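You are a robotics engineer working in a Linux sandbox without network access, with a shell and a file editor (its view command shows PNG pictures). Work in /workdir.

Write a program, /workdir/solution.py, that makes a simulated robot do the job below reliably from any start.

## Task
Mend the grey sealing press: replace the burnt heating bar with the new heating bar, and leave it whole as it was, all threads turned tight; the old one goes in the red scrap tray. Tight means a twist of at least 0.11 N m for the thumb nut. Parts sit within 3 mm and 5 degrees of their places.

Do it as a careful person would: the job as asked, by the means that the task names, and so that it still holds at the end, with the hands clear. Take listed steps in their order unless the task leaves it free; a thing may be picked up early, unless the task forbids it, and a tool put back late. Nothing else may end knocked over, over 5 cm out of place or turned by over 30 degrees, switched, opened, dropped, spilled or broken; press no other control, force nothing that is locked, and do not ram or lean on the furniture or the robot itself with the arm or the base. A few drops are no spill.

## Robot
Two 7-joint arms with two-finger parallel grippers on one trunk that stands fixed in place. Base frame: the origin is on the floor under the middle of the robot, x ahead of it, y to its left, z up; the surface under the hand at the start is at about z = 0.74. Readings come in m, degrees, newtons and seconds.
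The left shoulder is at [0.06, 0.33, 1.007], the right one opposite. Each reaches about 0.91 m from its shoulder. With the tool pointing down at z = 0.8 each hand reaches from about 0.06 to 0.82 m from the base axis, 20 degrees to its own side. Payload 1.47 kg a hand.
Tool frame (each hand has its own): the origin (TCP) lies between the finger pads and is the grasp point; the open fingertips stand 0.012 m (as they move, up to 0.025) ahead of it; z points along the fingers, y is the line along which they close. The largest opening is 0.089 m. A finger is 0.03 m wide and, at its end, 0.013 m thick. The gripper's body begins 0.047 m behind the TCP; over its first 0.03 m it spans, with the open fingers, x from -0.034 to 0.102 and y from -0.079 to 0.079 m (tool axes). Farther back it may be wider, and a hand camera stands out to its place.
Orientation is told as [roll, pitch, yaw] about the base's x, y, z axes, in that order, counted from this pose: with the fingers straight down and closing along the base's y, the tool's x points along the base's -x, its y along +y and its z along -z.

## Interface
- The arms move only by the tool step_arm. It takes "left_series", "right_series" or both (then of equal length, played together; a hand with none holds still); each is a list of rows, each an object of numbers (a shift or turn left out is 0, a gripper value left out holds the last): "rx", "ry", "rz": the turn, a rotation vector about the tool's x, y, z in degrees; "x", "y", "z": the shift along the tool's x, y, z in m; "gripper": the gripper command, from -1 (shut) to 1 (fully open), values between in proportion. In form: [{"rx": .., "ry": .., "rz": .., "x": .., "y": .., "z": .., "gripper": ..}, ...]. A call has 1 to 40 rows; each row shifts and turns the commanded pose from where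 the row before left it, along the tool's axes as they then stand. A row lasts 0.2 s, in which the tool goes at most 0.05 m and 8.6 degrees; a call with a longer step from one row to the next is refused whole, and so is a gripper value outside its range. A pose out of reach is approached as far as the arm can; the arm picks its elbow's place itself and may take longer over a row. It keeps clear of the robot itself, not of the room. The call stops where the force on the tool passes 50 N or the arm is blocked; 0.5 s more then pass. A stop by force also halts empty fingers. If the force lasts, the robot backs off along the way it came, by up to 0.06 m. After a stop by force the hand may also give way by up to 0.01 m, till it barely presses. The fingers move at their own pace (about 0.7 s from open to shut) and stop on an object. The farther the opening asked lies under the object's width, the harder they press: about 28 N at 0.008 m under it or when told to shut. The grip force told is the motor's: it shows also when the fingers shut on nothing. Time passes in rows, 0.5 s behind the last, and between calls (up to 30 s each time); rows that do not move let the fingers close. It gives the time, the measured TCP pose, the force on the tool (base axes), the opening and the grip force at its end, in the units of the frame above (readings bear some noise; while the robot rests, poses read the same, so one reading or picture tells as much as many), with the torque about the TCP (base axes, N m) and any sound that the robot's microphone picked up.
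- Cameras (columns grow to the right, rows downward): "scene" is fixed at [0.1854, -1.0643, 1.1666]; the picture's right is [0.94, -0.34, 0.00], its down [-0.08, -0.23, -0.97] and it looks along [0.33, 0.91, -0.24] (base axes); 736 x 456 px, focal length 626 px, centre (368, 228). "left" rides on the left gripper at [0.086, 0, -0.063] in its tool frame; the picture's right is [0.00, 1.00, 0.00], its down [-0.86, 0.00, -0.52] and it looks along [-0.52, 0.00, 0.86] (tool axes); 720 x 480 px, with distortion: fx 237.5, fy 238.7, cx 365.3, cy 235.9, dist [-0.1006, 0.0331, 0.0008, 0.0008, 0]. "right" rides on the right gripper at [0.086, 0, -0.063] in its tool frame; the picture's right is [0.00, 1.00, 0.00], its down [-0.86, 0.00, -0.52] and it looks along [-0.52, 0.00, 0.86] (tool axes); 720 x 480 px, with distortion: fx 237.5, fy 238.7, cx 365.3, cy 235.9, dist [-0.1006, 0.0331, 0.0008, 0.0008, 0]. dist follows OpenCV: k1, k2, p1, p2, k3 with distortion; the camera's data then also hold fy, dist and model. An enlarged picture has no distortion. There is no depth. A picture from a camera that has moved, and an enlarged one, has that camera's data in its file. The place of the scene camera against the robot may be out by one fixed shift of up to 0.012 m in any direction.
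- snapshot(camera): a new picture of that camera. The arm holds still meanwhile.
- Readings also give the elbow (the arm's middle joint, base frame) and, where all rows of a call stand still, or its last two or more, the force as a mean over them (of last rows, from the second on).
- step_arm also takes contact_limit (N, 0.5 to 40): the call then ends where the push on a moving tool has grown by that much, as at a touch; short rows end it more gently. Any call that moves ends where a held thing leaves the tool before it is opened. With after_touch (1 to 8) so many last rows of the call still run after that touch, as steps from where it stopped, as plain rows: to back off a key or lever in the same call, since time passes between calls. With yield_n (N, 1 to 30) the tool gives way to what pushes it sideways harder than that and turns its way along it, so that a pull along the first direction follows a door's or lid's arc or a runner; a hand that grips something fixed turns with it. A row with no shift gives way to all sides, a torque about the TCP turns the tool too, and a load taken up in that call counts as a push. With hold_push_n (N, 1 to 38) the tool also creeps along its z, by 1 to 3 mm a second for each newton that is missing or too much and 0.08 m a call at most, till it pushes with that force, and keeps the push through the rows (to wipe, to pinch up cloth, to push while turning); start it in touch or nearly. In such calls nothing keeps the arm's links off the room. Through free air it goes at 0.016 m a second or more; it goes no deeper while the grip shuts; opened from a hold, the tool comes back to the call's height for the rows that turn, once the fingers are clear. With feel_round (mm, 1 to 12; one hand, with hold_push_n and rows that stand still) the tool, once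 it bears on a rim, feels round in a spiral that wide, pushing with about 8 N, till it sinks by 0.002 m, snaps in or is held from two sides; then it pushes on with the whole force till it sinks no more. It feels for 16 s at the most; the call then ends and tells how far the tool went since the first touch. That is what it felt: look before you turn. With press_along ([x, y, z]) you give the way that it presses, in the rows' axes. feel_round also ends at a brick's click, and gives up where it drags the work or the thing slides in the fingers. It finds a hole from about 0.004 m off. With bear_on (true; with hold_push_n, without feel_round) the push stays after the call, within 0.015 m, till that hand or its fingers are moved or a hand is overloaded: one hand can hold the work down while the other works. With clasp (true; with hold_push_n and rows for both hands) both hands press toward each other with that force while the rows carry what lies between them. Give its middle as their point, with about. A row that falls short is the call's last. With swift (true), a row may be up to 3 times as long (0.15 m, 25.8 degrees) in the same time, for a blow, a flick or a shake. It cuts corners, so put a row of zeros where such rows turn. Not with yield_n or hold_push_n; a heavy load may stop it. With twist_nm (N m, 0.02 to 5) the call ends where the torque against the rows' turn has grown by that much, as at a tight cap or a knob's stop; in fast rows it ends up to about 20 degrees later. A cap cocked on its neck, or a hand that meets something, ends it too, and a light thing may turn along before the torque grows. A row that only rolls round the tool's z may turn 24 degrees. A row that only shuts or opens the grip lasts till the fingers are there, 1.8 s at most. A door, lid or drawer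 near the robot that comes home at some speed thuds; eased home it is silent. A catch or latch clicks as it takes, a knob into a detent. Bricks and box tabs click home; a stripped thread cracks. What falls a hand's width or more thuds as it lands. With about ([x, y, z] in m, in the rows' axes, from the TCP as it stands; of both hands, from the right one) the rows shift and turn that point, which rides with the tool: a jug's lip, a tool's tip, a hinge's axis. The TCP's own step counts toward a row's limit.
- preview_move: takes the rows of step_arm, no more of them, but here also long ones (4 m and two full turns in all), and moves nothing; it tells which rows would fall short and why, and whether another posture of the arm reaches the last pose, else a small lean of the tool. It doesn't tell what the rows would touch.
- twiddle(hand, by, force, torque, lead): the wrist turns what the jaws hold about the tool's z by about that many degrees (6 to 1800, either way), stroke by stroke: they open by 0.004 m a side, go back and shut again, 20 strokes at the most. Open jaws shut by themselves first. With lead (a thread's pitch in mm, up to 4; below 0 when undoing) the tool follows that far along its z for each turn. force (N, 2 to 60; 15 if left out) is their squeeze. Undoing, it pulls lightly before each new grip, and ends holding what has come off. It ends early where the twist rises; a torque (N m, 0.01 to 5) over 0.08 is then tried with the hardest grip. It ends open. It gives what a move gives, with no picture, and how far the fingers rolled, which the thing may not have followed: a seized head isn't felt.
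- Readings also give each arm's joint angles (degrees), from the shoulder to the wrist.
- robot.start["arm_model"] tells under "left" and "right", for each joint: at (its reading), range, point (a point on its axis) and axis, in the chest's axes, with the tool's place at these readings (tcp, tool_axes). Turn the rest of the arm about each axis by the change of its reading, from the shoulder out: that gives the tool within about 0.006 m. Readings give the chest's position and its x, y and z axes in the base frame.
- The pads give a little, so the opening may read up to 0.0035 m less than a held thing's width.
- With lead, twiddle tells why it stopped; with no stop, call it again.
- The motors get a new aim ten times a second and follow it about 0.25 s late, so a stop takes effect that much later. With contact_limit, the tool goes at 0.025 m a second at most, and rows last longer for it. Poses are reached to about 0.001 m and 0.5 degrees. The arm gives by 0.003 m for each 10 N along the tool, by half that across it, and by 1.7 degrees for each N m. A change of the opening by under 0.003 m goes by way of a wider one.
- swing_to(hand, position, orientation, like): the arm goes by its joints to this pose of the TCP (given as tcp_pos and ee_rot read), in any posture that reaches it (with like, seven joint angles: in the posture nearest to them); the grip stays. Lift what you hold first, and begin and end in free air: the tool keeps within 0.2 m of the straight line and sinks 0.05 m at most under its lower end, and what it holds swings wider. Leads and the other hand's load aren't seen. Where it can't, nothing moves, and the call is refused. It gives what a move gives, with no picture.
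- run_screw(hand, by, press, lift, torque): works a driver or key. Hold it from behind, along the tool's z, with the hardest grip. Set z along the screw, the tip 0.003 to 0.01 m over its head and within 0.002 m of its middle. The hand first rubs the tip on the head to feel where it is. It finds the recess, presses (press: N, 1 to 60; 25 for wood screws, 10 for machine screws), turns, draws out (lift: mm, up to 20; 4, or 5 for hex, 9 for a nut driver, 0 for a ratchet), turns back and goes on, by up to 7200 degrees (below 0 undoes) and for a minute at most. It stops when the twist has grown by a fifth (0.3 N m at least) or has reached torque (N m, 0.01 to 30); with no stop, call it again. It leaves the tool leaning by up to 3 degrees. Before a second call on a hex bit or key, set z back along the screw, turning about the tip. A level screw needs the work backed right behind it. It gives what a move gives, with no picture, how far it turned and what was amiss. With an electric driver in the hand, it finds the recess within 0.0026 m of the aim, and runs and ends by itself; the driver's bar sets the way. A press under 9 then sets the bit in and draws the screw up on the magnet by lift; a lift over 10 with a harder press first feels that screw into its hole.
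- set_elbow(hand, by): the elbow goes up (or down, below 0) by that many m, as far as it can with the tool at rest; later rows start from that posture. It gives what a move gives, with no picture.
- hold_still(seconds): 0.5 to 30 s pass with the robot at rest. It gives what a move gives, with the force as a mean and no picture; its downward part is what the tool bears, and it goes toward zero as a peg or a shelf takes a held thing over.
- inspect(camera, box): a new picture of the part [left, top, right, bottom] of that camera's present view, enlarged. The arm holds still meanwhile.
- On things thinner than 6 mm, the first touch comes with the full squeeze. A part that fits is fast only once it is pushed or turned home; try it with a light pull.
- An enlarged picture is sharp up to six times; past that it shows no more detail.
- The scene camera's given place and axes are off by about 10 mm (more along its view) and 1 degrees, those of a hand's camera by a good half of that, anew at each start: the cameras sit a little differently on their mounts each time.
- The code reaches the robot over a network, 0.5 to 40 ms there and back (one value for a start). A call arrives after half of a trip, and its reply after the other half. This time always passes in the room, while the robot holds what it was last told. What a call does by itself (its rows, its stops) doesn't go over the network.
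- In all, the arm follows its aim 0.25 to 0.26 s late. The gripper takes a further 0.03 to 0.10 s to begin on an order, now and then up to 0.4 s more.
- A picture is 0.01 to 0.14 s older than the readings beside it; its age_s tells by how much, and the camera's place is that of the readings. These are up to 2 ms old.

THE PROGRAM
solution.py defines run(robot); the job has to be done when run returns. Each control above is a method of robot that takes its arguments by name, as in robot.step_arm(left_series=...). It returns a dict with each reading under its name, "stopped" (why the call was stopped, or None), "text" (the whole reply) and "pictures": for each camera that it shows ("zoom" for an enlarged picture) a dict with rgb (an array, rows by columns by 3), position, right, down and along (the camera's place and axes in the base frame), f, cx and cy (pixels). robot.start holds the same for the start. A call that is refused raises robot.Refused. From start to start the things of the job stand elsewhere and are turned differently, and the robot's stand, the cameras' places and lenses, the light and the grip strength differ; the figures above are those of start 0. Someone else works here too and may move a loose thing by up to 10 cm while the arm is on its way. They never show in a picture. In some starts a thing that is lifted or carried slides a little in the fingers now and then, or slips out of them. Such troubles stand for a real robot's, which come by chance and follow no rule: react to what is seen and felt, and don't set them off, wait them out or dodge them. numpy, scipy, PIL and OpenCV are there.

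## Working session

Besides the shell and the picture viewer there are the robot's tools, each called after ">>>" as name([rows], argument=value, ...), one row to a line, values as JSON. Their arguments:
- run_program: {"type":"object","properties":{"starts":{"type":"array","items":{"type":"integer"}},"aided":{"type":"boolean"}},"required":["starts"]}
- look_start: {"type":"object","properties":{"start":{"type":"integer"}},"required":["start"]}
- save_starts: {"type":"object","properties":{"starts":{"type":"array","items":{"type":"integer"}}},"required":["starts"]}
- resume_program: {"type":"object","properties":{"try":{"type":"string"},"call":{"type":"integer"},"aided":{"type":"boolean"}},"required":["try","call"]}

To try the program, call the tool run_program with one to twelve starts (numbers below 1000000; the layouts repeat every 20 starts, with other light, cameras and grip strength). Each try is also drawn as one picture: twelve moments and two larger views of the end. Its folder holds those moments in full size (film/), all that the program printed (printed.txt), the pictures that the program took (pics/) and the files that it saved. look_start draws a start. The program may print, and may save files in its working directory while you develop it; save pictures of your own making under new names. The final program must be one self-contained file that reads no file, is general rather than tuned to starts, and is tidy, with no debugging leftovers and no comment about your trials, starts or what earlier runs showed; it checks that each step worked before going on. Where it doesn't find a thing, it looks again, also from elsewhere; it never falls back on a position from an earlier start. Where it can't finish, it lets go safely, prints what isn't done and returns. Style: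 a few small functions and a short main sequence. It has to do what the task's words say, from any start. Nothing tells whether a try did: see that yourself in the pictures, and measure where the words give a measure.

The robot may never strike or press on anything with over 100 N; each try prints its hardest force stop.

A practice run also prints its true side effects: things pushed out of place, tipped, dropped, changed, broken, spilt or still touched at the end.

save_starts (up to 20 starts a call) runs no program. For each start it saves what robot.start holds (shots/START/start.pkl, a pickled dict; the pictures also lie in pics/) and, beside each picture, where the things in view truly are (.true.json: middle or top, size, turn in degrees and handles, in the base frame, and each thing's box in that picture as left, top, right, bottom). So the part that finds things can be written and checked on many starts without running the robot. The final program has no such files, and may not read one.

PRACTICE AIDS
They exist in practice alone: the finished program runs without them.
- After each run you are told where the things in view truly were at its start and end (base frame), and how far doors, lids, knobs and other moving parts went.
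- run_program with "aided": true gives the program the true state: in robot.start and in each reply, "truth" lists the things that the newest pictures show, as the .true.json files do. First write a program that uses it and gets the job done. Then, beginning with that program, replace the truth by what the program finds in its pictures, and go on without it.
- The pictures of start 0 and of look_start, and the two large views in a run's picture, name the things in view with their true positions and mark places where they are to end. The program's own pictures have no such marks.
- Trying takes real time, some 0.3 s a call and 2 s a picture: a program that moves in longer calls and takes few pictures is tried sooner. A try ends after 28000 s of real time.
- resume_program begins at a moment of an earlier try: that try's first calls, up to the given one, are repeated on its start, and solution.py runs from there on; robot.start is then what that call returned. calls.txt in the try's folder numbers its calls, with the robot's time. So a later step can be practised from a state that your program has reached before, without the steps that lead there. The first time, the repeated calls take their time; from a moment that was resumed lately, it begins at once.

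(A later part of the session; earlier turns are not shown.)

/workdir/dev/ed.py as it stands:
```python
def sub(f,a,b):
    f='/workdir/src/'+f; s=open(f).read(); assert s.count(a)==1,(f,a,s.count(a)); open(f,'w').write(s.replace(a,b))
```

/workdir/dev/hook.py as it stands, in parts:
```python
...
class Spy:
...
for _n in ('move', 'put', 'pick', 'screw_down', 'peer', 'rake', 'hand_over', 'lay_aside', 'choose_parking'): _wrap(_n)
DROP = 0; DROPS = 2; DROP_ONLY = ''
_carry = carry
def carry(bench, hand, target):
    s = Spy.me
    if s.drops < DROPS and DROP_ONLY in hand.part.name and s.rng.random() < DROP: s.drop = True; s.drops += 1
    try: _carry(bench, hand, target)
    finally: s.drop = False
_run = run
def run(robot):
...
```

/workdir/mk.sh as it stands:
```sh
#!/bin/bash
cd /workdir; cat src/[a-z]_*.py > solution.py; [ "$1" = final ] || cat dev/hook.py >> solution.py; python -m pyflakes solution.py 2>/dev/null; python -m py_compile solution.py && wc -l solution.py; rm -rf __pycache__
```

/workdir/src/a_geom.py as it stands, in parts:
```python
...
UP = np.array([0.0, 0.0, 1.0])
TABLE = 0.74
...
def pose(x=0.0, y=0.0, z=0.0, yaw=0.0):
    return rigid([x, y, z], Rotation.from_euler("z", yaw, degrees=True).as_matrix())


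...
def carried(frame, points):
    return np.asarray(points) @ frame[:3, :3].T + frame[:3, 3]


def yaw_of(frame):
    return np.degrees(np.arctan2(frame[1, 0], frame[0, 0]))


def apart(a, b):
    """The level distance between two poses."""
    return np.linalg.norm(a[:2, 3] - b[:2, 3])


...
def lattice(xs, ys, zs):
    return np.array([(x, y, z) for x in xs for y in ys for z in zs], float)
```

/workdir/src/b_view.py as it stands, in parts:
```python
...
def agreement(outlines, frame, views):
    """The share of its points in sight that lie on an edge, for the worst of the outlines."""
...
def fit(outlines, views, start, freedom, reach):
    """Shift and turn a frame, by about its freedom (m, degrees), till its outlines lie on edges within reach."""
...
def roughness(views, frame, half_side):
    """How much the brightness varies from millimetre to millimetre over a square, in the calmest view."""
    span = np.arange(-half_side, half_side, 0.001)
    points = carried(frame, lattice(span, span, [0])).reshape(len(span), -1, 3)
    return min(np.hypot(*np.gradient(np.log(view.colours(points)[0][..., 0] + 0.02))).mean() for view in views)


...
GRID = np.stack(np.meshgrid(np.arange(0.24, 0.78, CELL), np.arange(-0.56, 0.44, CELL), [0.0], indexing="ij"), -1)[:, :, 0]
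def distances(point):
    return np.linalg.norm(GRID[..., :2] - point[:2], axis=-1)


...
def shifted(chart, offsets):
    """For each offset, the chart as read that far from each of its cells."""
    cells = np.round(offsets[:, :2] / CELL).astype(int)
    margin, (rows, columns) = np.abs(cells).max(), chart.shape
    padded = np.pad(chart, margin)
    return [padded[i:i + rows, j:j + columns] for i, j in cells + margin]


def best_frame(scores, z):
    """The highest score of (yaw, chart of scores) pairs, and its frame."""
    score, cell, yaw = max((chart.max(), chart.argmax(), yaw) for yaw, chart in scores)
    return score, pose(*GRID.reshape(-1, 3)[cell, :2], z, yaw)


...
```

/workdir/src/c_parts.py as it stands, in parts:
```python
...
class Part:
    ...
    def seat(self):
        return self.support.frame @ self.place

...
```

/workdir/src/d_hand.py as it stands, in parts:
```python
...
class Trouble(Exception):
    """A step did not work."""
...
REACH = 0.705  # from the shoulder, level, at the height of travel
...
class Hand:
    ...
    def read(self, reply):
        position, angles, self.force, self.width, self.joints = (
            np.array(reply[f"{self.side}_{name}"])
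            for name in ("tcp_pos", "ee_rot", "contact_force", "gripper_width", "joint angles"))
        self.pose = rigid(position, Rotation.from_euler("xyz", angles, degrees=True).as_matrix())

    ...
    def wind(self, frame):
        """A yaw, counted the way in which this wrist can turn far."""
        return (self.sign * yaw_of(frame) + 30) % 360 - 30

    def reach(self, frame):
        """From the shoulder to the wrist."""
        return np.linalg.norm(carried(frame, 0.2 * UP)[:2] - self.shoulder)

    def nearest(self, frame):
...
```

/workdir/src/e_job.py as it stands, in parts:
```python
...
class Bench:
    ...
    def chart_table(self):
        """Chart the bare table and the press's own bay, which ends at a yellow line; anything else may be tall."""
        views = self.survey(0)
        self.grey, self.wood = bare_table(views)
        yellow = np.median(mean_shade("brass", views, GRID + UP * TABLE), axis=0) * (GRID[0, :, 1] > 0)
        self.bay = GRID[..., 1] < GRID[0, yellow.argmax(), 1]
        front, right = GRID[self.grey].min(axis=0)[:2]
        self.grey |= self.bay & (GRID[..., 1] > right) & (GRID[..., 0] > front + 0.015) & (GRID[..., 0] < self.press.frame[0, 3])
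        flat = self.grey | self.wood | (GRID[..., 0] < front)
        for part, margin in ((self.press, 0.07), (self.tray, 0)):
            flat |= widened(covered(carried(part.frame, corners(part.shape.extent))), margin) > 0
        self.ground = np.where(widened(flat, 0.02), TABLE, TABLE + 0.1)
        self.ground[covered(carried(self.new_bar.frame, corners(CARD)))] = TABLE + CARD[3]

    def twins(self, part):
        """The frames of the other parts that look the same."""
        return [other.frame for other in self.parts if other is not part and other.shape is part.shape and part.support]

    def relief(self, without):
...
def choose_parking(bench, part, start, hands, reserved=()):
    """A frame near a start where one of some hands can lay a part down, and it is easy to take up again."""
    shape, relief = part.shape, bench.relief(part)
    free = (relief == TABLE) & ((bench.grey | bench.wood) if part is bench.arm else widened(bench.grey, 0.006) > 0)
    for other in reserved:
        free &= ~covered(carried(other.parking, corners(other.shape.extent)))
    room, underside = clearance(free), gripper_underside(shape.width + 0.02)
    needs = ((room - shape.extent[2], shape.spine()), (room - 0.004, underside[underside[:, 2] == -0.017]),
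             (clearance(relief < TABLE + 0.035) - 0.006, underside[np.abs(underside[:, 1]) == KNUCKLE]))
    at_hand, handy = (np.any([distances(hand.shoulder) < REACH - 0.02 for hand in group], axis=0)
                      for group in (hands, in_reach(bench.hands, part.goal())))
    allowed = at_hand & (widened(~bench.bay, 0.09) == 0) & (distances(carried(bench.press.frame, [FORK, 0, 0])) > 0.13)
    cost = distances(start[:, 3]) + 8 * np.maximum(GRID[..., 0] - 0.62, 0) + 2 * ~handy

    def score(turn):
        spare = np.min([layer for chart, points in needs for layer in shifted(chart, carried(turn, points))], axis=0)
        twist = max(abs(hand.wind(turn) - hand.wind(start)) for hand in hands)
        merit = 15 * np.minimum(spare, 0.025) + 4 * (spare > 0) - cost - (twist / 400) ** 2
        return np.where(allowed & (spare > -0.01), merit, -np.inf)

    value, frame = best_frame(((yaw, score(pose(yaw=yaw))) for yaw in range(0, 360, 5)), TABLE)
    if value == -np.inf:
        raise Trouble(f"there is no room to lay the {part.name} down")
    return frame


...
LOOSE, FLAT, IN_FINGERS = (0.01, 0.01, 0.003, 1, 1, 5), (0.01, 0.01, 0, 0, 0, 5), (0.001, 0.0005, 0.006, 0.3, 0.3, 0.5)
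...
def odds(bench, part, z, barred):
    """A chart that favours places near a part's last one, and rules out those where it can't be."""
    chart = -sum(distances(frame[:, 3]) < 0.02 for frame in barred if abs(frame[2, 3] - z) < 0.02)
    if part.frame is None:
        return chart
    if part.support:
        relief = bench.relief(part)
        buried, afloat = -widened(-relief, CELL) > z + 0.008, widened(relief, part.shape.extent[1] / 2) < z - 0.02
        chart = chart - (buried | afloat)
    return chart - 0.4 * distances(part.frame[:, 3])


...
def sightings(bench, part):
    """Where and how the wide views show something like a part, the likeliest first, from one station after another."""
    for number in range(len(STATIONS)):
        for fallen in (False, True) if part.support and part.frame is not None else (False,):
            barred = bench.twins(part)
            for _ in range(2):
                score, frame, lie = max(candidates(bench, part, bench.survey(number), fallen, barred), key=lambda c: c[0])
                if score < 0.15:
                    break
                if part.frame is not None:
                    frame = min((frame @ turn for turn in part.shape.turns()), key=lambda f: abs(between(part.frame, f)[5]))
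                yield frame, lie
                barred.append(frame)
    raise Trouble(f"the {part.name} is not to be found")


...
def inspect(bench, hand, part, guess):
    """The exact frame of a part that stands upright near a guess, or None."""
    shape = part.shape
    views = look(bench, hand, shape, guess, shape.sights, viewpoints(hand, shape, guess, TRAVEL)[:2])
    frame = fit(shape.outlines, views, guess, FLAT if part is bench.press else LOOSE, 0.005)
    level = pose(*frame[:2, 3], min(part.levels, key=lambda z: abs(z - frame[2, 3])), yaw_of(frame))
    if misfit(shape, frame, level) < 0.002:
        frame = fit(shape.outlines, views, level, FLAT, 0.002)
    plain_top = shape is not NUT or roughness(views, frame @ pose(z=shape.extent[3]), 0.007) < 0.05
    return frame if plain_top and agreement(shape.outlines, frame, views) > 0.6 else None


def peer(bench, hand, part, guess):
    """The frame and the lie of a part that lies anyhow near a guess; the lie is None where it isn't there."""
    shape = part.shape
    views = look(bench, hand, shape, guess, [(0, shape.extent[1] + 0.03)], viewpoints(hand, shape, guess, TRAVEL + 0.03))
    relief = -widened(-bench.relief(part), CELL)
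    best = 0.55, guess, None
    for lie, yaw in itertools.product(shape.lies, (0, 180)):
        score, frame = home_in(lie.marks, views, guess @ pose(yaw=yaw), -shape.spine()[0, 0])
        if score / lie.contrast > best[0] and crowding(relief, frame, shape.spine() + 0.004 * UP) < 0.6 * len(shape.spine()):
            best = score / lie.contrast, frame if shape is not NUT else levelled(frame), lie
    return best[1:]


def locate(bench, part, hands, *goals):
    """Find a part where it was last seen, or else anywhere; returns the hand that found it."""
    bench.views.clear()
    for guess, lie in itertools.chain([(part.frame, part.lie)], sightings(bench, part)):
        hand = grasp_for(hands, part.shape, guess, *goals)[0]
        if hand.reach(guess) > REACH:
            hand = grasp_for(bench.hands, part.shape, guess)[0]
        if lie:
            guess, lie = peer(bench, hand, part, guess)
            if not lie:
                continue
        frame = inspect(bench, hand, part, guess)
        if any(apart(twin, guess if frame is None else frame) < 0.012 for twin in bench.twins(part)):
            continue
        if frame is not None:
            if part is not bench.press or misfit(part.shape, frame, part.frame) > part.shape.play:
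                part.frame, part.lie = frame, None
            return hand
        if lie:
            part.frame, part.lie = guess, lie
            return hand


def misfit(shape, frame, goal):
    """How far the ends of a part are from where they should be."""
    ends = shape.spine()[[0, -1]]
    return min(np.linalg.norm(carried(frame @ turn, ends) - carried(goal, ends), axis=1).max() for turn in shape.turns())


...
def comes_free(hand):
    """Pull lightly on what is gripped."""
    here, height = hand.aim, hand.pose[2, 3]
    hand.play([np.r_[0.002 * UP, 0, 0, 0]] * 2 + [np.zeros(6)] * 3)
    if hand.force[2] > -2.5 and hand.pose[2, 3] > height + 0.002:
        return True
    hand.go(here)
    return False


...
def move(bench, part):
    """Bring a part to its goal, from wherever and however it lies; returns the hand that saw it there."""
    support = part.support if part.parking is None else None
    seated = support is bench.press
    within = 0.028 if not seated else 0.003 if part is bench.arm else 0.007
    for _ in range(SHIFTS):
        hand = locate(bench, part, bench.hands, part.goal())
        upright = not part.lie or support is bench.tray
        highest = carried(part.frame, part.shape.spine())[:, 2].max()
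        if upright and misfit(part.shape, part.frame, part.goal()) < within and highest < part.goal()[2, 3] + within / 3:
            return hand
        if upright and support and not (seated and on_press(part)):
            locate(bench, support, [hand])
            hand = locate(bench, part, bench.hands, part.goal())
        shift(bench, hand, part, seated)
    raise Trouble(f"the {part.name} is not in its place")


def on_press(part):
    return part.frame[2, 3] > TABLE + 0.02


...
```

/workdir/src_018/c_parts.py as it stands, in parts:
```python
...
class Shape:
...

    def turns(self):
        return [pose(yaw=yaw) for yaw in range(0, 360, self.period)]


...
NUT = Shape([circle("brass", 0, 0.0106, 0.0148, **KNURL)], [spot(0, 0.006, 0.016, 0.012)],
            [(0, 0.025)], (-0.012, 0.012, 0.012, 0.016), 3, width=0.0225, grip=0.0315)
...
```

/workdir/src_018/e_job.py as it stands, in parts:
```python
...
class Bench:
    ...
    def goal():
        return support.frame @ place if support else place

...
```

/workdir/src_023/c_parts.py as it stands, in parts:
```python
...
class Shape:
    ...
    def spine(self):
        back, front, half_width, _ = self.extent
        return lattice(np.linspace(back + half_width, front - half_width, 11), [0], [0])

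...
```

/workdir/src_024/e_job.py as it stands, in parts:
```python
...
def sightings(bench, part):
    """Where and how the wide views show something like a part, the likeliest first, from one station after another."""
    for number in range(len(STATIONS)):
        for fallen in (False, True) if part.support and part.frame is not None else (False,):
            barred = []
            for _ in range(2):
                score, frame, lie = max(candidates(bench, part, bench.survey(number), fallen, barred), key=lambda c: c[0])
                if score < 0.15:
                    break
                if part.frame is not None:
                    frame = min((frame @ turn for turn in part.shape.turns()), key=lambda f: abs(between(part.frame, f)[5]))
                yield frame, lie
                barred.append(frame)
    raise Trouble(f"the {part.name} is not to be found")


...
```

```bash
cd /workdir/dev; python - <<'EOF'
from ed import sub
# parking
sub('e_job.py','needs = ((room - shape.extent[2], shape.spine()), (room - 0.004, underside[underside[:, 2] == -0.017]),',
 'needs = ((room - 0.004, np.vstack([shape.flanks(), underside[underside[:, 2] == -0.017]])),')
sub('c_parts.py','''    def turns(self):
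''','''    def flanks(self):
        back, front, half_width, _ = self.extent
        return lattice(np.linspace(back, front, 2 + int((front - back) / 0.02)), (-half_width, half_width), [0])

    def turns(self):
''')
sub('e_job.py','''np.any([distances(hand.shoulder) < REACH - 0.02 for hand in group], axis=0)''','''np.any([hand.span(GRID) < REACH - 0.02 for hand in group], axis=0)''')
sub('e_job.py','''        return np.where(allowed & (spare > -0.01), merit, -np.inf)

    value, frame = best_frame(((yaw, score(pose(yaw=yaw))) for yaw in range(0, 360, 5)), TABLE)
    if value == -np.inf:
        raise Trouble(f"there is no room to lay the {part.name} down")
    return frame
''','''        return np.where(allowed & free, merit, -np.inf)

    return best_frame(((yaw, score(pose(yaw=yaw))) for yaw in range(0, 360, 5)), TABLE)[1]
''')
sub('d_hand.py','''    def reach(self, frame):
        """From the shoulder to the wrist."""
        return np.linalg.norm(carried(frame, 0.2 * UP)[:2] - self.shoulder)
''','''    def span(self, points):
        """How far the arm stretches to have its wrist over points; far across the chest it needs more."""
        return np.linalg.norm(points[..., :2] - self.shoulder, axis=-1) + np.maximum(-self.sign * points[..., 1] - 0.18, 0)

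    def reach(self, frame):
        return self.span(carried(frame, 0.2 * UP))
''')
sub('e_job.py','''        highest = carried(part.frame, part.shape.spine())[:, 2].max()
        if upright and misfit(part.shape, part.frame, part.goal()) < within and highest < part.goal()[2, 3] + within / 3:
''','''        down = not support or carried(part.frame, part.shape.spine())[:, 2].max() < part.seat()[2, 3] + within / 3
        if upright and down and misfit(part.shape, part.frame, part.goal()) < within:
''')
# nut coming free
sub('e_job.py','''    here, height = hand.aim, hand.pose[2, 3]
''','''    here = hand.aim
''')
sub('e_job.py','hand.pose[2, 3] > height + 0.002:','hand.pose[2, 3] > here[2, 3] + 0.002:')
# lookalikes
sub('e_job.py','''    def twins(self, part):
        """The frames of the other parts that look the same."""
        return [other.frame for other in self.parts if other is not part and other.shape is part.shape and part.support]
''','''    def lookalikes(self, part):
        """The frames of the other parts that might be taken for a part."""
        strips = [other for other in (self.cover, self.new_bar, self.old_bar) if not on_press(other)]
        return [other.frame for other in (self.nuts if part in self.nuts else strips) if other is not part and part.support]
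''')
sub('e_job.py','''        chart = chart - (buried | afloat)
''','''        taken = sum(distances(frame[:, 3]) < 0.016 + part.shape.extent[1] / 4 for frame in bench.lookalikes(part))
        chart = chart - (buried | afloat) - taken
''')
sub('e_job.py','''            barred = bench.twins(part)
''','''            barred = []
''')
sub('e_job.py','''        if hand.reach(guess) > REACH:
''','''        if lie or hand.reach(guess) > REACH:
''')
sub('e_job.py','''        if any(apart(twin, guess if frame is None else frame) < 0.012 for twin in bench.twins(part)):
''','''        if any(misfit(part.shape, guess if frame is None else frame, other) < 0.009 + part.shape.extent[1] / 4
               for other in bench.lookalikes(part)):
''')
sub('e_job.py','best = 0.55, guess, None','best = 0.75, guess, None')
sub('e_job.py','''    frame = fit(shape.outlines, views, guess, FLAT if part is bench.press else LOOSE, 0.005)
    level = pose(*frame[:2, 3], min(part.levels, key=lambda z: abs(z - frame[2, 3])), yaw_of(frame))
    if misfit(shape, frame, level) < 0.002:
        frame = fit(shape.outlines, views, level, FLAT, 0.002)
    plain_top = shape is not NUT or roughness(views, frame @ pose(z=shape.extent[3]), 0.007) < 0.05
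    return frame if plain_top and agreement(shape.outlines, frame, views) > 0.6 else None
''','''    for reach in (0.005, 0.01):
        frame = fit(shape.outlines, views, guess, FLAT if part is bench.press else LOOSE, reach)
        level = pose(*frame[:2, 3], min(part.levels, key=lambda z: abs(z - frame[2, 3])), yaw_of(frame))
        if misfit(shape, frame, level) < 0.002:
            frame = fit(shape.outlines, views, level, FLAT, 0.002)
        plain_top = shape is not NUT or roughness(views, frame @ pose(z=shape.extent[3]), 0.007) < 0.05
        if plain_top and agreement(shape.outlines, frame, views) > 0.6:
            return frame
    return None
''')
EOF
ls /workdir/runs/015_start0 /workdir/runs/027_start12; ls /workdir/runs/015_start0/pics 2>/dev/null | head -3;  ls /workdir/runs/*/pics 2>/dev/null | head; ls /workdir/shots/0 /workdir/shots | head -30
```

```text
/workdir/runs/015_start0:
calls.txt
film.png
log.txt
pics.pkl
printed.txt
solution.py

/workdir/runs/027_start12:
calls.txt
film.png
fits.pkl
log.txt
pics.pkl
printed.txt
solution.py
sv.pkl
/workdir/shots:
0
1
10
11
12
13
14
15
16
17
18
19
2
3
4
5
6
7
8
9

/workdir/shots/0:
pics
start.pkl
```

```bash
cd /workdir/dev; python - <<'EOF'
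from ed import sub
sub('e_job.py','''        spare = np.min([layer for chart, points in needs for layer in shifted(chart, carried(turn, points))], axis=0)
        twist = max(abs(hand.wind(turn) - hand.wind(start)) for hand in hands)
        merit = 15 * np.minimum(spare, 0.025) + 4 * (spare > 0) - cost - (twist / 400) ** 2
        return np.where(allowed & free, merit, -np.inf)

    return best_frame(((yaw, score(pose(yaw=yaw))) for yaw in range(0, 360, 5)), TABLE)[1]
''','''        spares = np.array([spare for chart, points in needs for spare in shifted(chart, carried(turn, points))])
        twist = max(abs(hand.wind(turn) - hand.wind(start)) for hand in hands)
        merit = 15 * np.minimum(spares.min(axis=0), 0.025) - np.sum(spares < 0, axis=0) - cost - (twist / 400) ** 2
        return np.where(allowed & free, merit, -np.inf)

    merit, frame = best_frame(((yaw, score(pose(yaw=yaw))) for yaw in range(0, 360, 5)), TABLE)
    if merit == -np.inf:
        raise Trouble(f"there is no room to lay the {part.name} down")
    return frame
''')
sub('e_job.py','''        yellow = np.median(''','''        if self.grey.mean() < 0.05:
            raise Trouble("the cameras do not make out the bench")
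        yellow = np.median(''')
s=open('hook.py').read()
s=s.replace("DROP = 0; DROPS",'''_plan = plan_parking
def plan_parking(bench, parts):
    pickle.dump(dict(grey=bench.grey, wood=bench.wood, bay=bench.bay, ground=bench.ground, frames=[p.frame for p in (bench.press, bench.tray, *bench.parts)]), open('chart.pkl', 'wb'))
    _plan(bench, parts)
DROP = 0; DROPS''')
open('hook.py','w').write(s)
EOF
cd ..; sed -i "s/^DROP = 0; DROPS = 2; DROP_ONLY = ''/DROP = 0.6; DROPS = 3; DROP_ONLY = ('arm', 'cover', 'new')/; s/DROP_ONLY in hand.part.name/any(n in hand.part.name for n in DROP_ONLY)/" dev/hook.py; grep -n "DROP" dev/hook.py; ./mk.sh
```

```text
16:                s.n += 1; s.robot.step_arm(**{key: rows}); k = {key: [{'gripper': -1}]}; print('INJECTED DROP after row', len(rows))
81:DROP = 0.6; DROPS = 3; DROP_ONLY = ('arm', 'cover', 'new')
85:    if s.drops < DROPS and any(n in hand.part.name for n in DROP_ONLY) and s.rng.random() < DROP: s.drop = True; s.drops += 1
1358 solution.py
```

```bash
cd /workdir; python - <<'EOF'
s=open('dev/hook.py').read()
a=s.index("DROP = 0.6"); b=s.index("_run = run")
s=s[:a]+'''DROP = {'press arm': 0.6, 'cloth cover': 0.5, 'new heating bar': 0.6, 'burnt heating bar': 0.0, 'thumb nut': 0.0}
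_carry, _seen = carry, set()
def carry(bench, hand, target):
    s = Spy.me; key = (id(hand.part), hand.part.parking is None)
    if key not in _seen and s.rng.random() < DROP.get(hand.part.name, 0): s.drop = True
    _seen.add(key)
    try: _carry(bench, hand, target)
    finally: s.drop = False
'''+s[b:]
open('dev/hook.py','w').write(s)
EOF
./mk.sh
```

```text
1359 solution.py
```

>>> run_program(starts=[226,229,220,221,222,223,224,227,228,232], aided=true)

```text
start 226: the program ran to its end; ended at 2193 s after 1140 calls; force stops 0; side effects: none; picture: runs/029_start226/film.png
truly, at the start (base frame, m): grey press body middle [0.608, 0.064, 0.789], turned -93.0 degrees; new heating bar middle [0.493, 0.186, 0.756], turned -89.0 degrees; cloth cover middle [0.611, 0.044, 0.798], turned -93.0 degrees; press arm middle [0.612, 0.059, 0.827], turned -93.0 degrees; thumb nut middle [0.616, 0.16, 0.803], turned -93.0 degrees; thumb nut middle [0.606, -0.072, 0.803], turned -93.0 degrees; scrap tray top [0.486, -0.091, 0.744], turned -88.0 degrees; red scrap tray middle [0.486, -0.091, 0.751], turned -88.0 degrees; yellow sample cone middle [0.487, 0.415, 0.806], turned -90.0 degrees; card rest middle [0.493, 0.186, 0.746], turned -89.0 degrees; blue sample cone middle [0.563, 0.415, 0.806], turned -90.0 degrees; red sample cone middle [0.639, 0.415, 0.806], turned -90.0 degrees; cone carrier middle [0.601, 0.415, 0.782], turned -90.0 degrees; green sample cone middle [0.715, 0.415, 0.806], turned -90.0 degrees; green t-shirt middle [0.456, -0.485, 0.762]; toothpick pot middle [0.476, 0.57, 0.769], turned -90.0 degrees
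truly, at the end (base frame, m): grey press body middle [0.608, 0.064, 0.789], turned -93.0 degrees; new heating bar middle [0.493, 0.186, 0.756], turned -89.0 degrees; cloth cover middle [0.611, 0.044, 0.798], turned -93.0 degrees; press arm middle [0.699, 0.114, 0.762], turned -100.0 degrees; thumb nut middle [0.616, 0.16, 0.803], turned -93.0 degrees; thumb nut middle [0.606, -0.072, 0.803], turned -93.0 degrees; scrap tray top [0.485, -0.092, 0.744], turned -89.0 degrees; yellow sample cone middle [0.487, 0.415, 0.806], turned -90.0 degrees; blue sample cone middle [0.563, 0.415, 0.806], turned -90.0 degrees; green t-shirt middle [0.456, -0.485, 0.762]; toothpick pot middle [0.476, 0.57, 0.769], turned -90.0 degrees; red sample cone middle [0.639, 0.415, 0.806], turned -90.0 degrees; cone carrier middle [0.601, 0.415, 0.782], turned -90.0 degrees; green sample cone middle [0.715, 0.415, 0.806], turned -90.0 degrees; card rest middle [0.493, 0.186, 0.746], turned -89.0 degrees; red checked tea towel middle [0.693, -0.467, 0.759]
[#37] INJECTED DROP after row 13
[#38] the press arm slipped out of the right hand; trying again
[#292] the press arm is not in its place; trying again
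[#502] the press arm is not in its place; trying again
[#714] the press arm is not in its place; trying again
[#925] the press arm is not in its place; trying again
[#1137] The press is not mended: the press arm is not in its place.

start 229: the program ran to its end; ended at 378 s after 204 calls; force stops 0; side effects: none; picture: runs/029_start229/film.png
truly, at the start (base frame, m): grey press body middle [0.625, 0.0, 0.789], turned -72.0 degrees; new heating bar middle [0.46, 0.223, 0.756], turned -79.0 degrees; cloth cover middle [0.635, -0.018, 0.798], turned -72.0 degrees; press arm middle [0.631, -0.004, 0.827], turned -72.0 degrees; thumb nut middle [0.599, 0.092, 0.803], turned -72.0 degrees; thumb nut middle [0.672, -0.128, 0.803], turned -72.0 degrees; scrap tray top [0.464, -0.042, 0.744], turned -91.0 degrees; yellow sample cone middle [0.437, 0.415, 0.806], turned -90.0 degrees; blue sample cone middle [0.513, 0.415, 0.806], turned -90.0 degrees; red sample cone middle [0.589, 0.415, 0.806], turned -90.0 degrees; card rest middle [0.46, 0.223, 0.746], turned -79.0 degrees; cone carrier middle [0.551, 0.415, 0.782], turned -90.0 degrees; green sample cone middle [0.665, 0.415, 0.806], turned -90.0 degrees; red scrap tray middle [0.464, -0.042, 0.751], turned -91.0 degrees; green t-shirt middle [0.406, -0.485, 0.762]; toothpick pot middle [0.426, 0.57, 0.769], turned -90.0 degrees
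truly, at the end (base frame, m): grey press body middle [0.625, 0.0, 0.789], turned -72.0 degrees; new heating bar middle [0.457, 0.223, 0.756], turned -82.0 degrees; cloth cover middle [0.635, -0.018, 0.798], turned -72.0 degrees; press arm middle [0.527, 0.002, 0.764], turned -79.0 degrees; thumb nut middle [0.599, 0.092, 0.803], turned -72.0 degrees; thumb nut middle [0.672, -0.128, 0.803], turned -72.0 degrees; scrap tray top [0.457, -0.044, 0.744], turned -88.0 degrees; yellow sample cone middle [0.437, 0.415, 0.806], turned -90.0 degrees; blue sample cone middle [0.513, 0.415, 0.806], turned -90.0 degrees; green t-shirt middle [0.406, -0.485, 0.762]; toothpick pot middle [0.426, 0.57, 0.769], turned -90.0 degrees; red sample cone middle [0.589, 0.415, 0.806], turned -90.0 degrees; cone carrier middle [0.551, 0.415, 0.782], turned -90.0 degrees; green sample cone middle [0.665, 0.415, 0.806], turned -90.0 degrees; card rest middle [0.46, 0.223, 0.746], turned -79.0 degrees; red checked tea towel middle [0.643, -0.467, 0.759]
[#36] INJECTED DROP after row 13
[#37] the press arm slipped out of the right hand; trying again
[#136] the fingers met something on their way down; trying again
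[#151] the fingers met something on their way down; trying again
[#167] the fingers met something on their way down; trying again
[#183] the fingers met something on their way down; trying again
[#198] The press is not mended: the fingers met something on their way down.

start 220: the program ran to its end; ended at 4391 s after 2875 calls; force stops 0; side effects: none; picture: runs/029_start220/film.png
truly, at the start (base frame, m): grey press body middle [0.619, 0.068, 0.789], turned -82.0 degrees; new heating bar middle [0.484, 0.02, 0.756], turned -79.0 degrees; cloth cover middle [0.626, 0.049, 0.798], turned -82.0 degrees; press arm middle [0.624, 0.064, 0.827], turned -82.0 degrees; thumb nut middle [0.609, 0.164, 0.803], turned -82.0 degrees; thumb nut middle [0.643, -0.066, 0.803], turned -82.0 degrees; scrap tray top [0.567, -0.23, 0.744], turned 178.0 degrees; yellow sample cone middle [0.437, 0.315, 0.806], turned -90.0 degrees; blue sample cone middle [0.513, 0.315, 0.806], turned -90.0 degrees; red sample cone middle [0.589, 0.315, 0.806], turned -90.0 degrees; cone carrier middle [0.551, 0.315, 0.782], turned -90.0 degrees; card rest middle [0.484, 0.02, 0.746], turned -79.0 degrees; green sample cone middle [0.665, 0.315, 0.806], turned -90.0 degrees; toothpick pot middle [0.426, 0.47, 0.769], turned -90.0 degrees; red scrap tray middle [0.567, -0.23, 0.751], turned 178.0 degrees
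truly, at the end (base frame, m): grey press body middle [0.62, 0.067, 0.789], turned -82.0 degrees; new heating bar middle [0.627, 0.047, 0.796], turned -82.0 degrees; cloth cover middle [0.627, 0.048, 0.798], turned -82.0 degrees; press arm middle [0.481, -0.296, 0.762], turned -15.0 degrees; thumb nut middle [0.61, 0.163, 0.803], turned -67.0 degrees; thumb nut middle [0.643, -0.067, 0.803], turned -33.0 degrees; burnt heating bar middle [0.568, -0.23, 0.748], turned -2.0 degrees; scrap tray top [0.568, -0.229, 0.744], turned 178.0 degrees; yellow sample cone middle [0.437, 0.315, 0.806], turned -90.0 degrees; toothpick pot middle [0.426, 0.47, 0.769], turned -90.0 degrees; blue sample cone middle [0.513, 0.315, 0.806], turned -90.0 degrees; green t-shirt middle [0.406, -0.585, 0.762]; red sample cone middle [0.589, 0.315, 0.806], turned -90.0 degrees; cone carrier middle [0.551, 0.315, 0.782], turned -90.0 degrees; stand plinth middle [0.587, 0.53, 0.752], turned -90.0 degrees; green sample cone middle [0.665, 0.315, 0.806], turned -90.0 degrees
[#34] INJECTED DROP after row 39
[#35] the press arm slipped out of the right hand; trying again
[#395] INJECTED DROP after row 8
[#396] the new heating bar slipped out of the left hand; trying again
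[#509] the left hand fell short: stopped in row 9 (left hand): the force on the tool changed by as much as was asked; the commanded pose now lies on the row's line, as far along as the tool got; trying again
[#524] the left hand fell short: stopped in row 9 (left hand): the force on the tool changed by as much as was asked; the commanded pose now lies on the row's line, as far along as the tool got; trying again
[#1259] INJECTED DROP after row 14
[#1260] the press arm slipped out of the right hand; trying again
[#1584] the press arm is not in its place; trying again
[#1906] the press arm is not in its place; trying again
[#2228] the press arm is not in its place; trying again
[#2550] the press arm is not in its place; trying again
[#2872] The press is not mended: the press arm is not in its place.

start 221: the program ran to its end; ended at 1313 s after 912 calls; force stops 0; side effects: none; picture: runs/029_start221/film.png
truly, at the start (base frame, m): grey press body middle [0.537, 0.102, 0.789], turned -77.0 degrees; new heating bar middle [0.385, 0.078, 0.756], turned -96.0 degrees; cloth cover middle [0.546, 0.083, 0.798], turned -77.0 degrees; press arm middle [0.542, 0.098, 0.827], turned -77.0 degrees; thumb nut middle [0.52, 0.196, 0.803], turned -77.0 degrees; thumb nut middle [0.572, -0.03, 0.803], turned -77.0 degrees; scrap tray top [0.496, -0.171, 0.744], turned 162.0 degrees; yellow sample cone middle [0.387, 0.365, 0.806], turned -90.0 degrees; blue sample cone middle [0.463, 0.365, 0.806], turned -90.0 degrees; red sample cone middle [0.539, 0.365, 0.806], turned -90.0 degrees; red scrap tray middle [0.496, -0.171, 0.751], turned 162.0 degrees; cone carrier middle [0.501, 0.365, 0.782], turned -90.0 degrees; green sample cone middle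 [0.615, 0.365, 0.806], turned -90.0 degrees; card rest middle [0.385, 0.078, 0.746], turned -96.0 degrees; toothpick pot middle [0.376, 0.52, 0.769], turned -90.0 degrees
truly, at the end (base frame, m): grey press body middle [0.537, 0.102, 0.789], turned -77.0 degrees; new heating bar middle [0.491, 0.084, 0.748], turned -80.0 degrees; cloth cover middle [0.449, 0.031, 0.746], turned -95.0 degrees; press arm middle [0.513, -0.367, 0.762], turned 0.0 degrees; thumb nut middle [0.63, 0.196, 0.748], turned -15.0 degrees; thumb nut middle [0.619, -0.11, 0.748], turned -45.0 degrees; burnt heating bar middle [0.496, -0.172, 0.748], turned -18.0 degrees; scrap tray top [0.496, -0.171, 0.744], turned 162.0 degrees; yellow sample cone middle [0.387, 0.365, 0.806], turned -90.0 degrees; blue sample cone middle [0.463, 0.365, 0.806], turned -90.0 degrees; toothpick pot middle [0.376, 0.52, 0.769], turned -90.0 degrees; green t-shirt middle [0.356, -0.535, 0.762]; red sample cone middle [0.539, 0.365, 0.806], turned -90.0 degrees; cone carrier middle [0.501, 0.365, 0.782], turned -90.0 degrees; green sample cone middle [0.615, 0.365, 0.806], turned -90.0 degrees; stand plinth middle [0.537, 0.58, 0.752], turned -90.0 degrees
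[#34] INJECTED DROP after row 7
[#35] the press arm slipped out of the right hand; trying again
[#449] INJECTED DROP after row 9
[#450] the new heating bar slipped out of the left hand; trying again
[#605] the new heating bar is not to be found; trying again
[#674] the left hand fell short: out of reach; trying again
[#723] the left hand fell short: out of reach; trying again
[#764] the left hand fell short: out of reach; trying again
[#909] The press is not mended: the left hand fell short: out of reach.

start 222: the program ran to its end; ended at 1776 s after 1145 calls; force stops 0; side effects: none; picture: runs/029_start222/film.png
truly, at the start (base frame, m): grey press body middle [0.614, -0.05, 0.789], turned -105.0 degrees; new heating bar middle [0.47, 0.267, 0.756], turned -112.0 degrees; cloth cover middle [0.613, -0.07, 0.798], turned -105.0 degrees; press arm middle [0.617, -0.056, 0.827], turned -105.0 degrees; thumb nut middle [0.643, 0.042, 0.803], turned -105.0 degrees; thumb nut middle [0.582, -0.182, 0.803], turned -105.0 degrees; scrap tray top [0.46, -0.033, 0.744], turned -87.0 degrees; card rest middle [0.47, 0.267, 0.746], turned -112.0 degrees; yellow sample cone middle [0.437, 0.415, 0.806], turned -90.0 degrees; red scrap tray middle [0.46, -0.033, 0.751], turned -87.0 degrees; blue sample cone middle [0.513, 0.415, 0.806], turned -90.0 degrees; red sample cone middle [0.589, 0.415, 0.806], turned -90.0 degrees; cone carrier middle [0.551, 0.415, 0.782], turned -90.0 degrees; green t-shirt middle [0.406, -0.485, 0.762]; green sample cone middle [0.665, 0.415, 0.806], turned -90.0 degrees
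truly, at the end (base frame, m): grey press body middle [0.613, -0.05, 0.789], turned -106.0 degrees; new heating bar middle [0.612, -0.07, 0.796], turned -106.0 degrees; cloth cover middle [0.612, -0.071, 0.798], turned -106.0 degrees; press arm middle [0.617, -0.056, 0.827], turned -106.0 degrees; thumb nut middle [0.642, 0.042, 0.803], turned -85.0 degrees; thumb nut middle [0.58, -0.182, 0.803], turned -89.0 degrees; burnt heating bar middle [0.459, -0.031, 0.748], turned -87.0 degrees; scrap tray top [0.459, -0.032, 0.744], turned -87.0 degrees; yellow sample cone middle [0.437, 0.415, 0.806], turned -90.0 degrees; blue sample cone middle [0.513, 0.415, 0.806], turned -90.0 degrees; green t-shirt middle [0.406, -0.485, 0.762]; toothpick pot middle [0.426, 0.57, 0.769], turned -90.0 degrees; red sample cone middle [0.589, 0.415, 0.806], turned -90.0 degrees; cone carrier middle [0.551, 0.415, 0.782], turned -90.0 degrees; card rest middle [0.471, 0.267, 0.746], turned -112.0 degrees; green sample cone middle [0.665, 0.415, 0.806], turned -90.0 degrees
[#38] INJECTED DROP after row 7
[#39] the press arm slipped out of the right hand; trying again
[#400] INJECTED DROP after row 2
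[#401] the cloth cover slipped out of the left hand; trying again
[#530] INJECTED DROP after row 5
[#531] the new heating bar slipped out of the left hand; trying again
[#637] INJECTED DROP after row 3
[#638] the cloth cover slipped out of the left hand; trying again
[#1022] INJECTED DROP after row 11
[#1023] the press arm slipped out of the right hand; trying again
[#1142] The press is mended, and the burnt bar is in the scrap tray.

start 223: the program ran to its end; ended at 2181 s after 1400 calls; force stops 0; side effects: none; picture: runs/029_start223/film.png
truly, at the start (base frame, m): grey press body middle [0.615, -0.041, 0.789], turned -88.0 degrees; new heating bar middle [0.474, 0.069, 0.756], turned -62.0 degrees; cloth cover middle [0.619, -0.061, 0.798], turned -88.0 degrees; press arm middle [0.619, -0.046, 0.827], turned -88.0 degrees; thumb nut middle [0.616, 0.055, 0.803], turned -88.0 degrees; thumb nut middle [0.623, -0.177, 0.803], turned -88.0 degrees; scrap tray top [0.442, -0.162, 0.744], turned -59.0 degrees; red scrap tray middle [0.442, -0.162, 0.751], turned -59.0 degrees; blue sample cone middle [0.463, 0.315, 0.806], turned -90.0 degrees; card rest middle [0.474, 0.069, 0.746], turned -62.0 degrees; yellow sample cone middle [0.387, 0.315, 0.806], turned -90.0 degrees; red sample cone middle [0.539, 0.315, 0.806], turned -90.0 degrees; green sample cone middle [0.615, 0.315, 0.806], turned -90.0 degrees; cone carrier middle [0.501, 0.315, 0.782], turned -90.0 degrees; leaflet middle [0.785, -0.02, 0.873], turned -88.0 degrees; green t-shirt middle [0.356, -0.585, 0.762]
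truly, at the end (base frame, m): grey press body middle [0.615, -0.041, 0.789], turned -88.0 degrees; new heating bar middle [0.62, -0.06, 0.796], turned -88.0 degrees; cloth cover middle [0.619, -0.06, 0.798], turned -88.0 degrees; press arm middle [0.619, -0.045, 0.827], turned -88.0 degrees; thumb nut middle [0.616, 0.055, 0.803], turned -61.0 degrees; thumb nut middle [0.623, -0.176, 0.803], turned -89.0 degrees; burnt heating bar middle [0.441, -0.162, 0.748], turned -60.0 degrees; scrap tray top [0.44, -0.163, 0.744], turned -61.0 degrees; yellow sample cone middle [0.387, 0.315, 0.806], turned -90.0 degrees; blue sample cone middle [0.463, 0.315, 0.806], turned -90.0 degrees; toothpick pot middle [0.376, 0.47, 0.769], turned -90.0 degrees; red sample cone middle [0.539, 0.315, 0.806], turned -90.0 degrees; green t-shirt middle [0.356, -0.585, 0.762]; cone carrier middle [0.501, 0.315, 0.782], turned -90.0 degrees; stand plinth middle [0.537, 0.53, 0.752], turned -90.0 degrees; green sample cone middle [0.615, 0.315, 0.806], turned -90.0 degrees
[#37] INJECTED DROP after row 32
[#38] the press arm slipped out of the right hand; trying again
[#105] the press arm slipped out of the left hand; trying again
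[#424] INJECTED DROP after row 7
[#425] the cloth cover slipped out of the right hand; trying again
[#534] INJECTED DROP after row 10
[#535] the new heating bar slipped out of the right hand; trying again
[#661] INJECTED DROP after row 9
[#662] the cloth cover slipped out of the right hand; trying again
[#1060] INJECTED DROP after row 21
[#1061] the press arm slipped out of the right hand; trying again
[#1344] the press arm does not go down into its place; trying again
[#1348] the press arm slipped out of the right hand; trying again
[#1396] The press is mended, and the burnt bar is in the scrap tray.

start 224: the program ran to its end; ended at 1652 s after 1082 calls; force stops 0; side effects: none; picture: runs/029_start224/film.png
truly, at the start (base frame, m): grey press body middle [0.612, 0.031, 0.789], turned -88.0 degrees; new heating bar middle [0.491, 0.153, 0.756], turned -75.0 degrees; cloth cover middle [0.616, 0.012, 0.798], turned -88.0 degrees; press arm middle [0.616, 0.027, 0.827], turned -88.0 degrees; thumb nut middle [0.612, 0.127, 0.803], turned -88.0 degrees; thumb nut middle [0.621, -0.104, 0.803], turned -88.0 degrees; scrap tray top [0.434, -0.154, 0.744], turned -90.0 degrees; yellow sample cone middle [0.437, 0.315, 0.806], turned -90.0 degrees; blue sample cone middle [0.513, 0.315, 0.806], turned -90.0 degrees; red sample cone middle [0.589, 0.315, 0.806], turned -90.0 degrees; card rest middle [0.491, 0.153, 0.746], turned -75.0 degrees; cone carrier middle [0.551, 0.315, 0.782], turned -90.0 degrees; green sample cone middle [0.665, 0.315, 0.806], turned -90.0 degrees; red scrap tray middle [0.434, -0.154, 0.751], turned -90.0 degrees; toothpick pot middle [0.426, 0.47, 0.769], turned -90.0 degrees
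truly, at the end (base frame, m): grey press body middle [0.61, 0.03, 0.789], turned -87.0 degrees; new heating bar middle [0.615, 0.01, 0.796], turned -87.0 degrees; cloth cover middle [0.616, 0.01, 0.798], turned -87.0 degrees; press arm middle [0.615, 0.026, 0.827], turned -88.0 degrees; thumb nut middle [0.61, 0.126, 0.803], turned -66.0 degrees; thumb nut middle [0.621, -0.106, 0.803], turned -64.0 degrees; burnt heating bar middle [0.434, -0.155, 0.748], turned -91.0 degrees; scrap tray top [0.434, -0.154, 0.744], turned -91.0 degrees; yellow sample cone middle [0.437, 0.315, 0.806], turned -90.0 degrees; toothpick pot middle [0.426, 0.47, 0.769], turned -90.0 degrees; blue sample cone middle [0.513, 0.315, 0.806], turned -90.0 degrees; green t-shirt middle [0.406, -0.585, 0.762]; red sample cone middle [0.589, 0.315, 0.806], turned -90.0 degrees; cone carrier middle [0.551, 0.315, 0.782], turned -90.0 degrees; stand plinth middle [0.587, 0.53, 0.752], turned -90.0 degrees; green sample cone middle [0.665, 0.315, 0.806], turned -90.0 degrees
[#34] INJECTED DROP after row 16
[#35] the press arm slipped out of the right hand; trying again
[#499] INJECTED DROP after row 15
[#500] the new heating bar slipped out of the left hand; trying again
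[#630] INJECTED DROP after row 2
[#631] the cloth cover slipped out of the right hand; trying again
[#1013] INJECTED DROP after row 18
[#1014] the press arm slipped out of the right hand; trying again
[#1079] The press is mended, and the burnt bar is in the scrap tray.

start 227: the program ran to its end; ended at 870 s after 393 calls; force stops 3, the hardest at 51 N; side effects: none; picture: runs/029_start227/film.png
truly, at the start (base frame, m): grey press body middle [0.557, 0.016, 0.789], turned -91.0 degrees; new heating bar middle [0.408, 0.205, 0.756], turned -121.0 degrees; cloth cover middle [0.56, -0.004, 0.798], turned -91.0 degrees; press arm middle [0.561, 0.011, 0.827], turned -91.0 degrees; thumb nut middle [0.563, 0.112, 0.803], turned -91.0 degrees; thumb nut middle [0.557, -0.12, 0.803], turned -91.0 degrees; scrap tray top [0.416, -0.105, 0.744], turned -102.0 degrees; red scrap tray middle [0.416, -0.105, 0.751], turned -102.0 degrees; yellow sample cone middle [0.387, 0.365, 0.806], turned -90.0 degrees; card rest middle [0.408, 0.205, 0.746], turned -121.0 degrees; blue sample cone middle [0.463, 0.365, 0.806], turned -90.0 degrees; red sample cone middle [0.539, 0.365, 0.806], turned -90.0 degrees; leaflet middle [0.753, 0.017, 0.873], turned -87.0 degrees; cone carrier middle [0.501, 0.365, 0.782], turned -90.0 degrees; green sample cone middle [0.615, 0.365, 0.806], turned -90.0 degrees
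truly, at the end (base frame, m): grey press body middle [0.557, 0.016, 0.789], turned -91.0 degrees; new heating bar middle [0.407, 0.206, 0.756], turned -122.0 degrees; cloth cover middle [0.561, -0.004, 0.798], turned -91.0 degrees; press arm middle [0.401, 0.129, 0.763], turned -125.0 degrees; thumb nut middle [0.563, 0.112, 0.803], turned -91.0 degrees; thumb nut middle [0.558, -0.12, 0.803], turned -91.0 degrees; scrap tray top [0.41, -0.104, 0.744], turned -100.0 degrees; yellow sample cone middle [0.387, 0.365, 0.806], turned -90.0 degrees; blue sample cone middle [0.463, 0.365, 0.806], turned -90.0 degrees; toothpick pot middle [0.376, 0.52, 0.769], turned -90.0 degrees; red sample cone middle [0.539, 0.365, 0.806], turned -90.0 degrees; green t-shirt middle [0.356, -0.535, 0.762]; cone carrier middle [0.501, 0.365, 0.782], turned -90.0 degrees; green sample cone middle [0.615, 0.365, 0.806], turned -90.0 degrees; stand plinth middle [0.537, 0.58, 0.752], turned -90.0 degrees; red checked tea towel middle [0.593, -0.517, 0.759]
[#37] INJECTED DROP after row 15
[#38] the press arm slipped out of the right hand; trying again
[#122] the right hand fell short: out of reach; trying again
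[#174] the press arm slipped out of the right hand; trying again
[#227] the press arm slipped out of the right hand; trying again
[#254] the press arm slipped out of the right hand; trying again
[#388] The press is not mended: the press arm slipped out of the left hand.

start 228: the program ran to its end; ended at 3285 s after 1791 calls; force stops 0; side effects: none; picture: runs/029_start228/film.png
truly, at the start (base frame, m): grey press body middle [0.594, 0.074, 0.789], turned -75.0 degrees; new heating bar middle [0.433, 0.285, 0.756], turned -112.0 degrees; cloth cover middle [0.603, 0.056, 0.798], turned -75.0 degrees; press arm middle [0.599, 0.07, 0.827], turned -75.0 degrees; thumb nut middle [0.573, 0.168, 0.803], turned -75.0 degrees; thumb nut middle [0.633, -0.056, 0.803], turned -75.0 degrees; scrap tray top [0.432, 0.001, 0.744], turned -98.0 degrees; red scrap tray middle [0.432, 0.001, 0.751], turned -98.0 degrees; card rest middle [0.433, 0.285, 0.746], turned -112.0 degrees; yellow sample cone middle [0.437, 0.465, 0.806], turned -90.0 degrees; blue sample cone middle [0.513, 0.465, 0.806], turned -90.0 degrees
truly, at the end (base frame, m): grey press body middle [0.594, 0.075, 0.789], turned -74.0 degrees; new heating bar middle [0.604, 0.056, 0.796], turned -74.0 degrees; cloth cover middle [0.603, 0.056, 0.798], turned -74.0 degrees; press arm middle [0.566, -0.057, 0.761], turned -66.0 degrees; thumb nut middle [0.572, 0.168, 0.803], turned 65.0 degrees; thumb nut middle [0.634, -0.055, 0.803], turned -95.0 degrees; scrap tray top [0.428, 0.001, 0.744], turned -96.0 degrees; yellow sample cone middle [0.437, 0.465, 0.806], turned -90.0 degrees; blue sample cone middle [0.513, 0.465, 0.806], turned -90.0 degrees; green t-shirt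 middle [0.406, -0.435, 0.762]; red sample cone middle [0.589, 0.465, 0.806], turned -90.0 degrees; cone carrier middle [0.551, 0.465, 0.782], turned -90.0 degrees; toothpick pot middle [0.426, 0.62, 0.769], turned -90.0 degrees; card rest middle [0.434, 0.285, 0.746], turned -112.0 degrees; green sample cone middle [0.665, 0.465, 0.806], turned -90.0 degrees; red checked tea towel middle [0.643, -0.417, 0.759]
[#34] INJECTED DROP after row 20
[#35] the press arm slipped out of the right hand; trying again
[#374] INJECTED DROP after row 8
[#375] the cloth cover slipped out of the left hand; trying again
[#500] INJECTED DROP after row 6
[#501] the new heating bar slipped out of the left hand; trying again
[#920] INJECTED DROP after row 24
[#921] the press arm slipped out of the right hand; trying again
[#1023] the right hand fell short: out of reach; trying again
[#1214] the press arm is not in its place; trying again
[#1400] the press arm is not in its place; trying again
[#1594] the press arm is not in its place; trying again
[#1788] The press is not mended: the press arm is not in its place.

start 232: the program ran to its end; ended at 1410 s after 1015 calls; force stops 1, the hardest at 50 N; side effects: none; picture: runs/029_start232/film.png
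truly, at the start (base frame, m): grey press body middle [0.586, 0.072, 0.789], turned -107.0 degrees; new heating bar middle [0.399, -0.007, 0.756], turned -92.0 degrees; cloth cover middle [0.584, 0.051, 0.798], turned -107.0 degrees; press arm middle [0.588, 0.066, 0.827], turned -107.0 degrees; thumb nut middle [0.617, 0.162, 0.803], turned -107.0 degrees; thumb nut middle [0.551, -0.06, 0.803], turned -107.0 degrees; scrap tray top [0.58, -0.211, 0.744], turned 172.0 degrees; yellow sample cone middle [0.437, 0.315, 0.806], turned -90.0 degrees; blue sample cone middle [0.513, 0.315, 0.806], turned -90.0 degrees; red scrap tray middle [0.58, -0.211, 0.751], turned 172.0 degrees; card rest middle [0.399, -0.007, 0.746], turned -92.0 degrees; red sample cone middle [0.589, 0.315, 0.806], turned -90.0 degrees; cone carrier middle [0.551, 0.315, 0.782], turned -90.0 degrees; green sample cone middle [0.665, 0.315, 0.806], turned -90.0 degrees; toothpick pot middle [0.426, 0.47, 0.769], turned -90.0 degrees
truly, at the end (base frame, m): grey press body middle [0.586, 0.072, 0.789], turned -107.0 degrees; new heating bar middle [0.584, 0.051, 0.796], turned -107.0 degrees; cloth cover middle [0.584, 0.051, 0.798], turned -107.0 degrees; press arm middle [0.588, 0.066, 0.827], turned -107.0 degrees; thumb nut middle [0.617, 0.163, 0.803], turned -79.0 degrees; thumb nut middle [0.551, -0.06, 0.803], turned -85.0 degrees; burnt heating bar middle [0.582, -0.211, 0.748], turned -8.0 degrees; scrap tray top [0.58, -0.211, 0.744], turned 172.0 degrees; yellow sample cone middle [0.437, 0.315, 0.806], turned -90.0 degrees; toothpick pot middle [0.426, 0.47, 0.769], turned -90.0 degrees; blue sample cone middle [0.513, 0.315, 0.806], turned -90.0 degrees; green t-shirt middle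 [0.406, -0.585, 0.762]; red sample cone middle [0.589, 0.315, 0.806], turned -90.0 degrees; cone carrier middle [0.551, 0.315, 0.782], turned -90.0 degrees; stand plinth middle [0.587, 0.53, 0.752], turned -90.0 degrees; green sample cone middle [0.665, 0.315, 0.806], turned -90.0 degrees
[#285] INJECTED DROP after row 1
[#286] the cloth cover slipped out of the left hand; trying again
[#421] INJECTED DROP after row 9
[#422] the new heating bar slipped out of the left hand; trying again
[#612] INJECTED DROP after row 2
[#613] the cloth cover slipped out of the left hand; trying again
[#1012] The press is mended, and the burnt bar is in the scrap tray.
```

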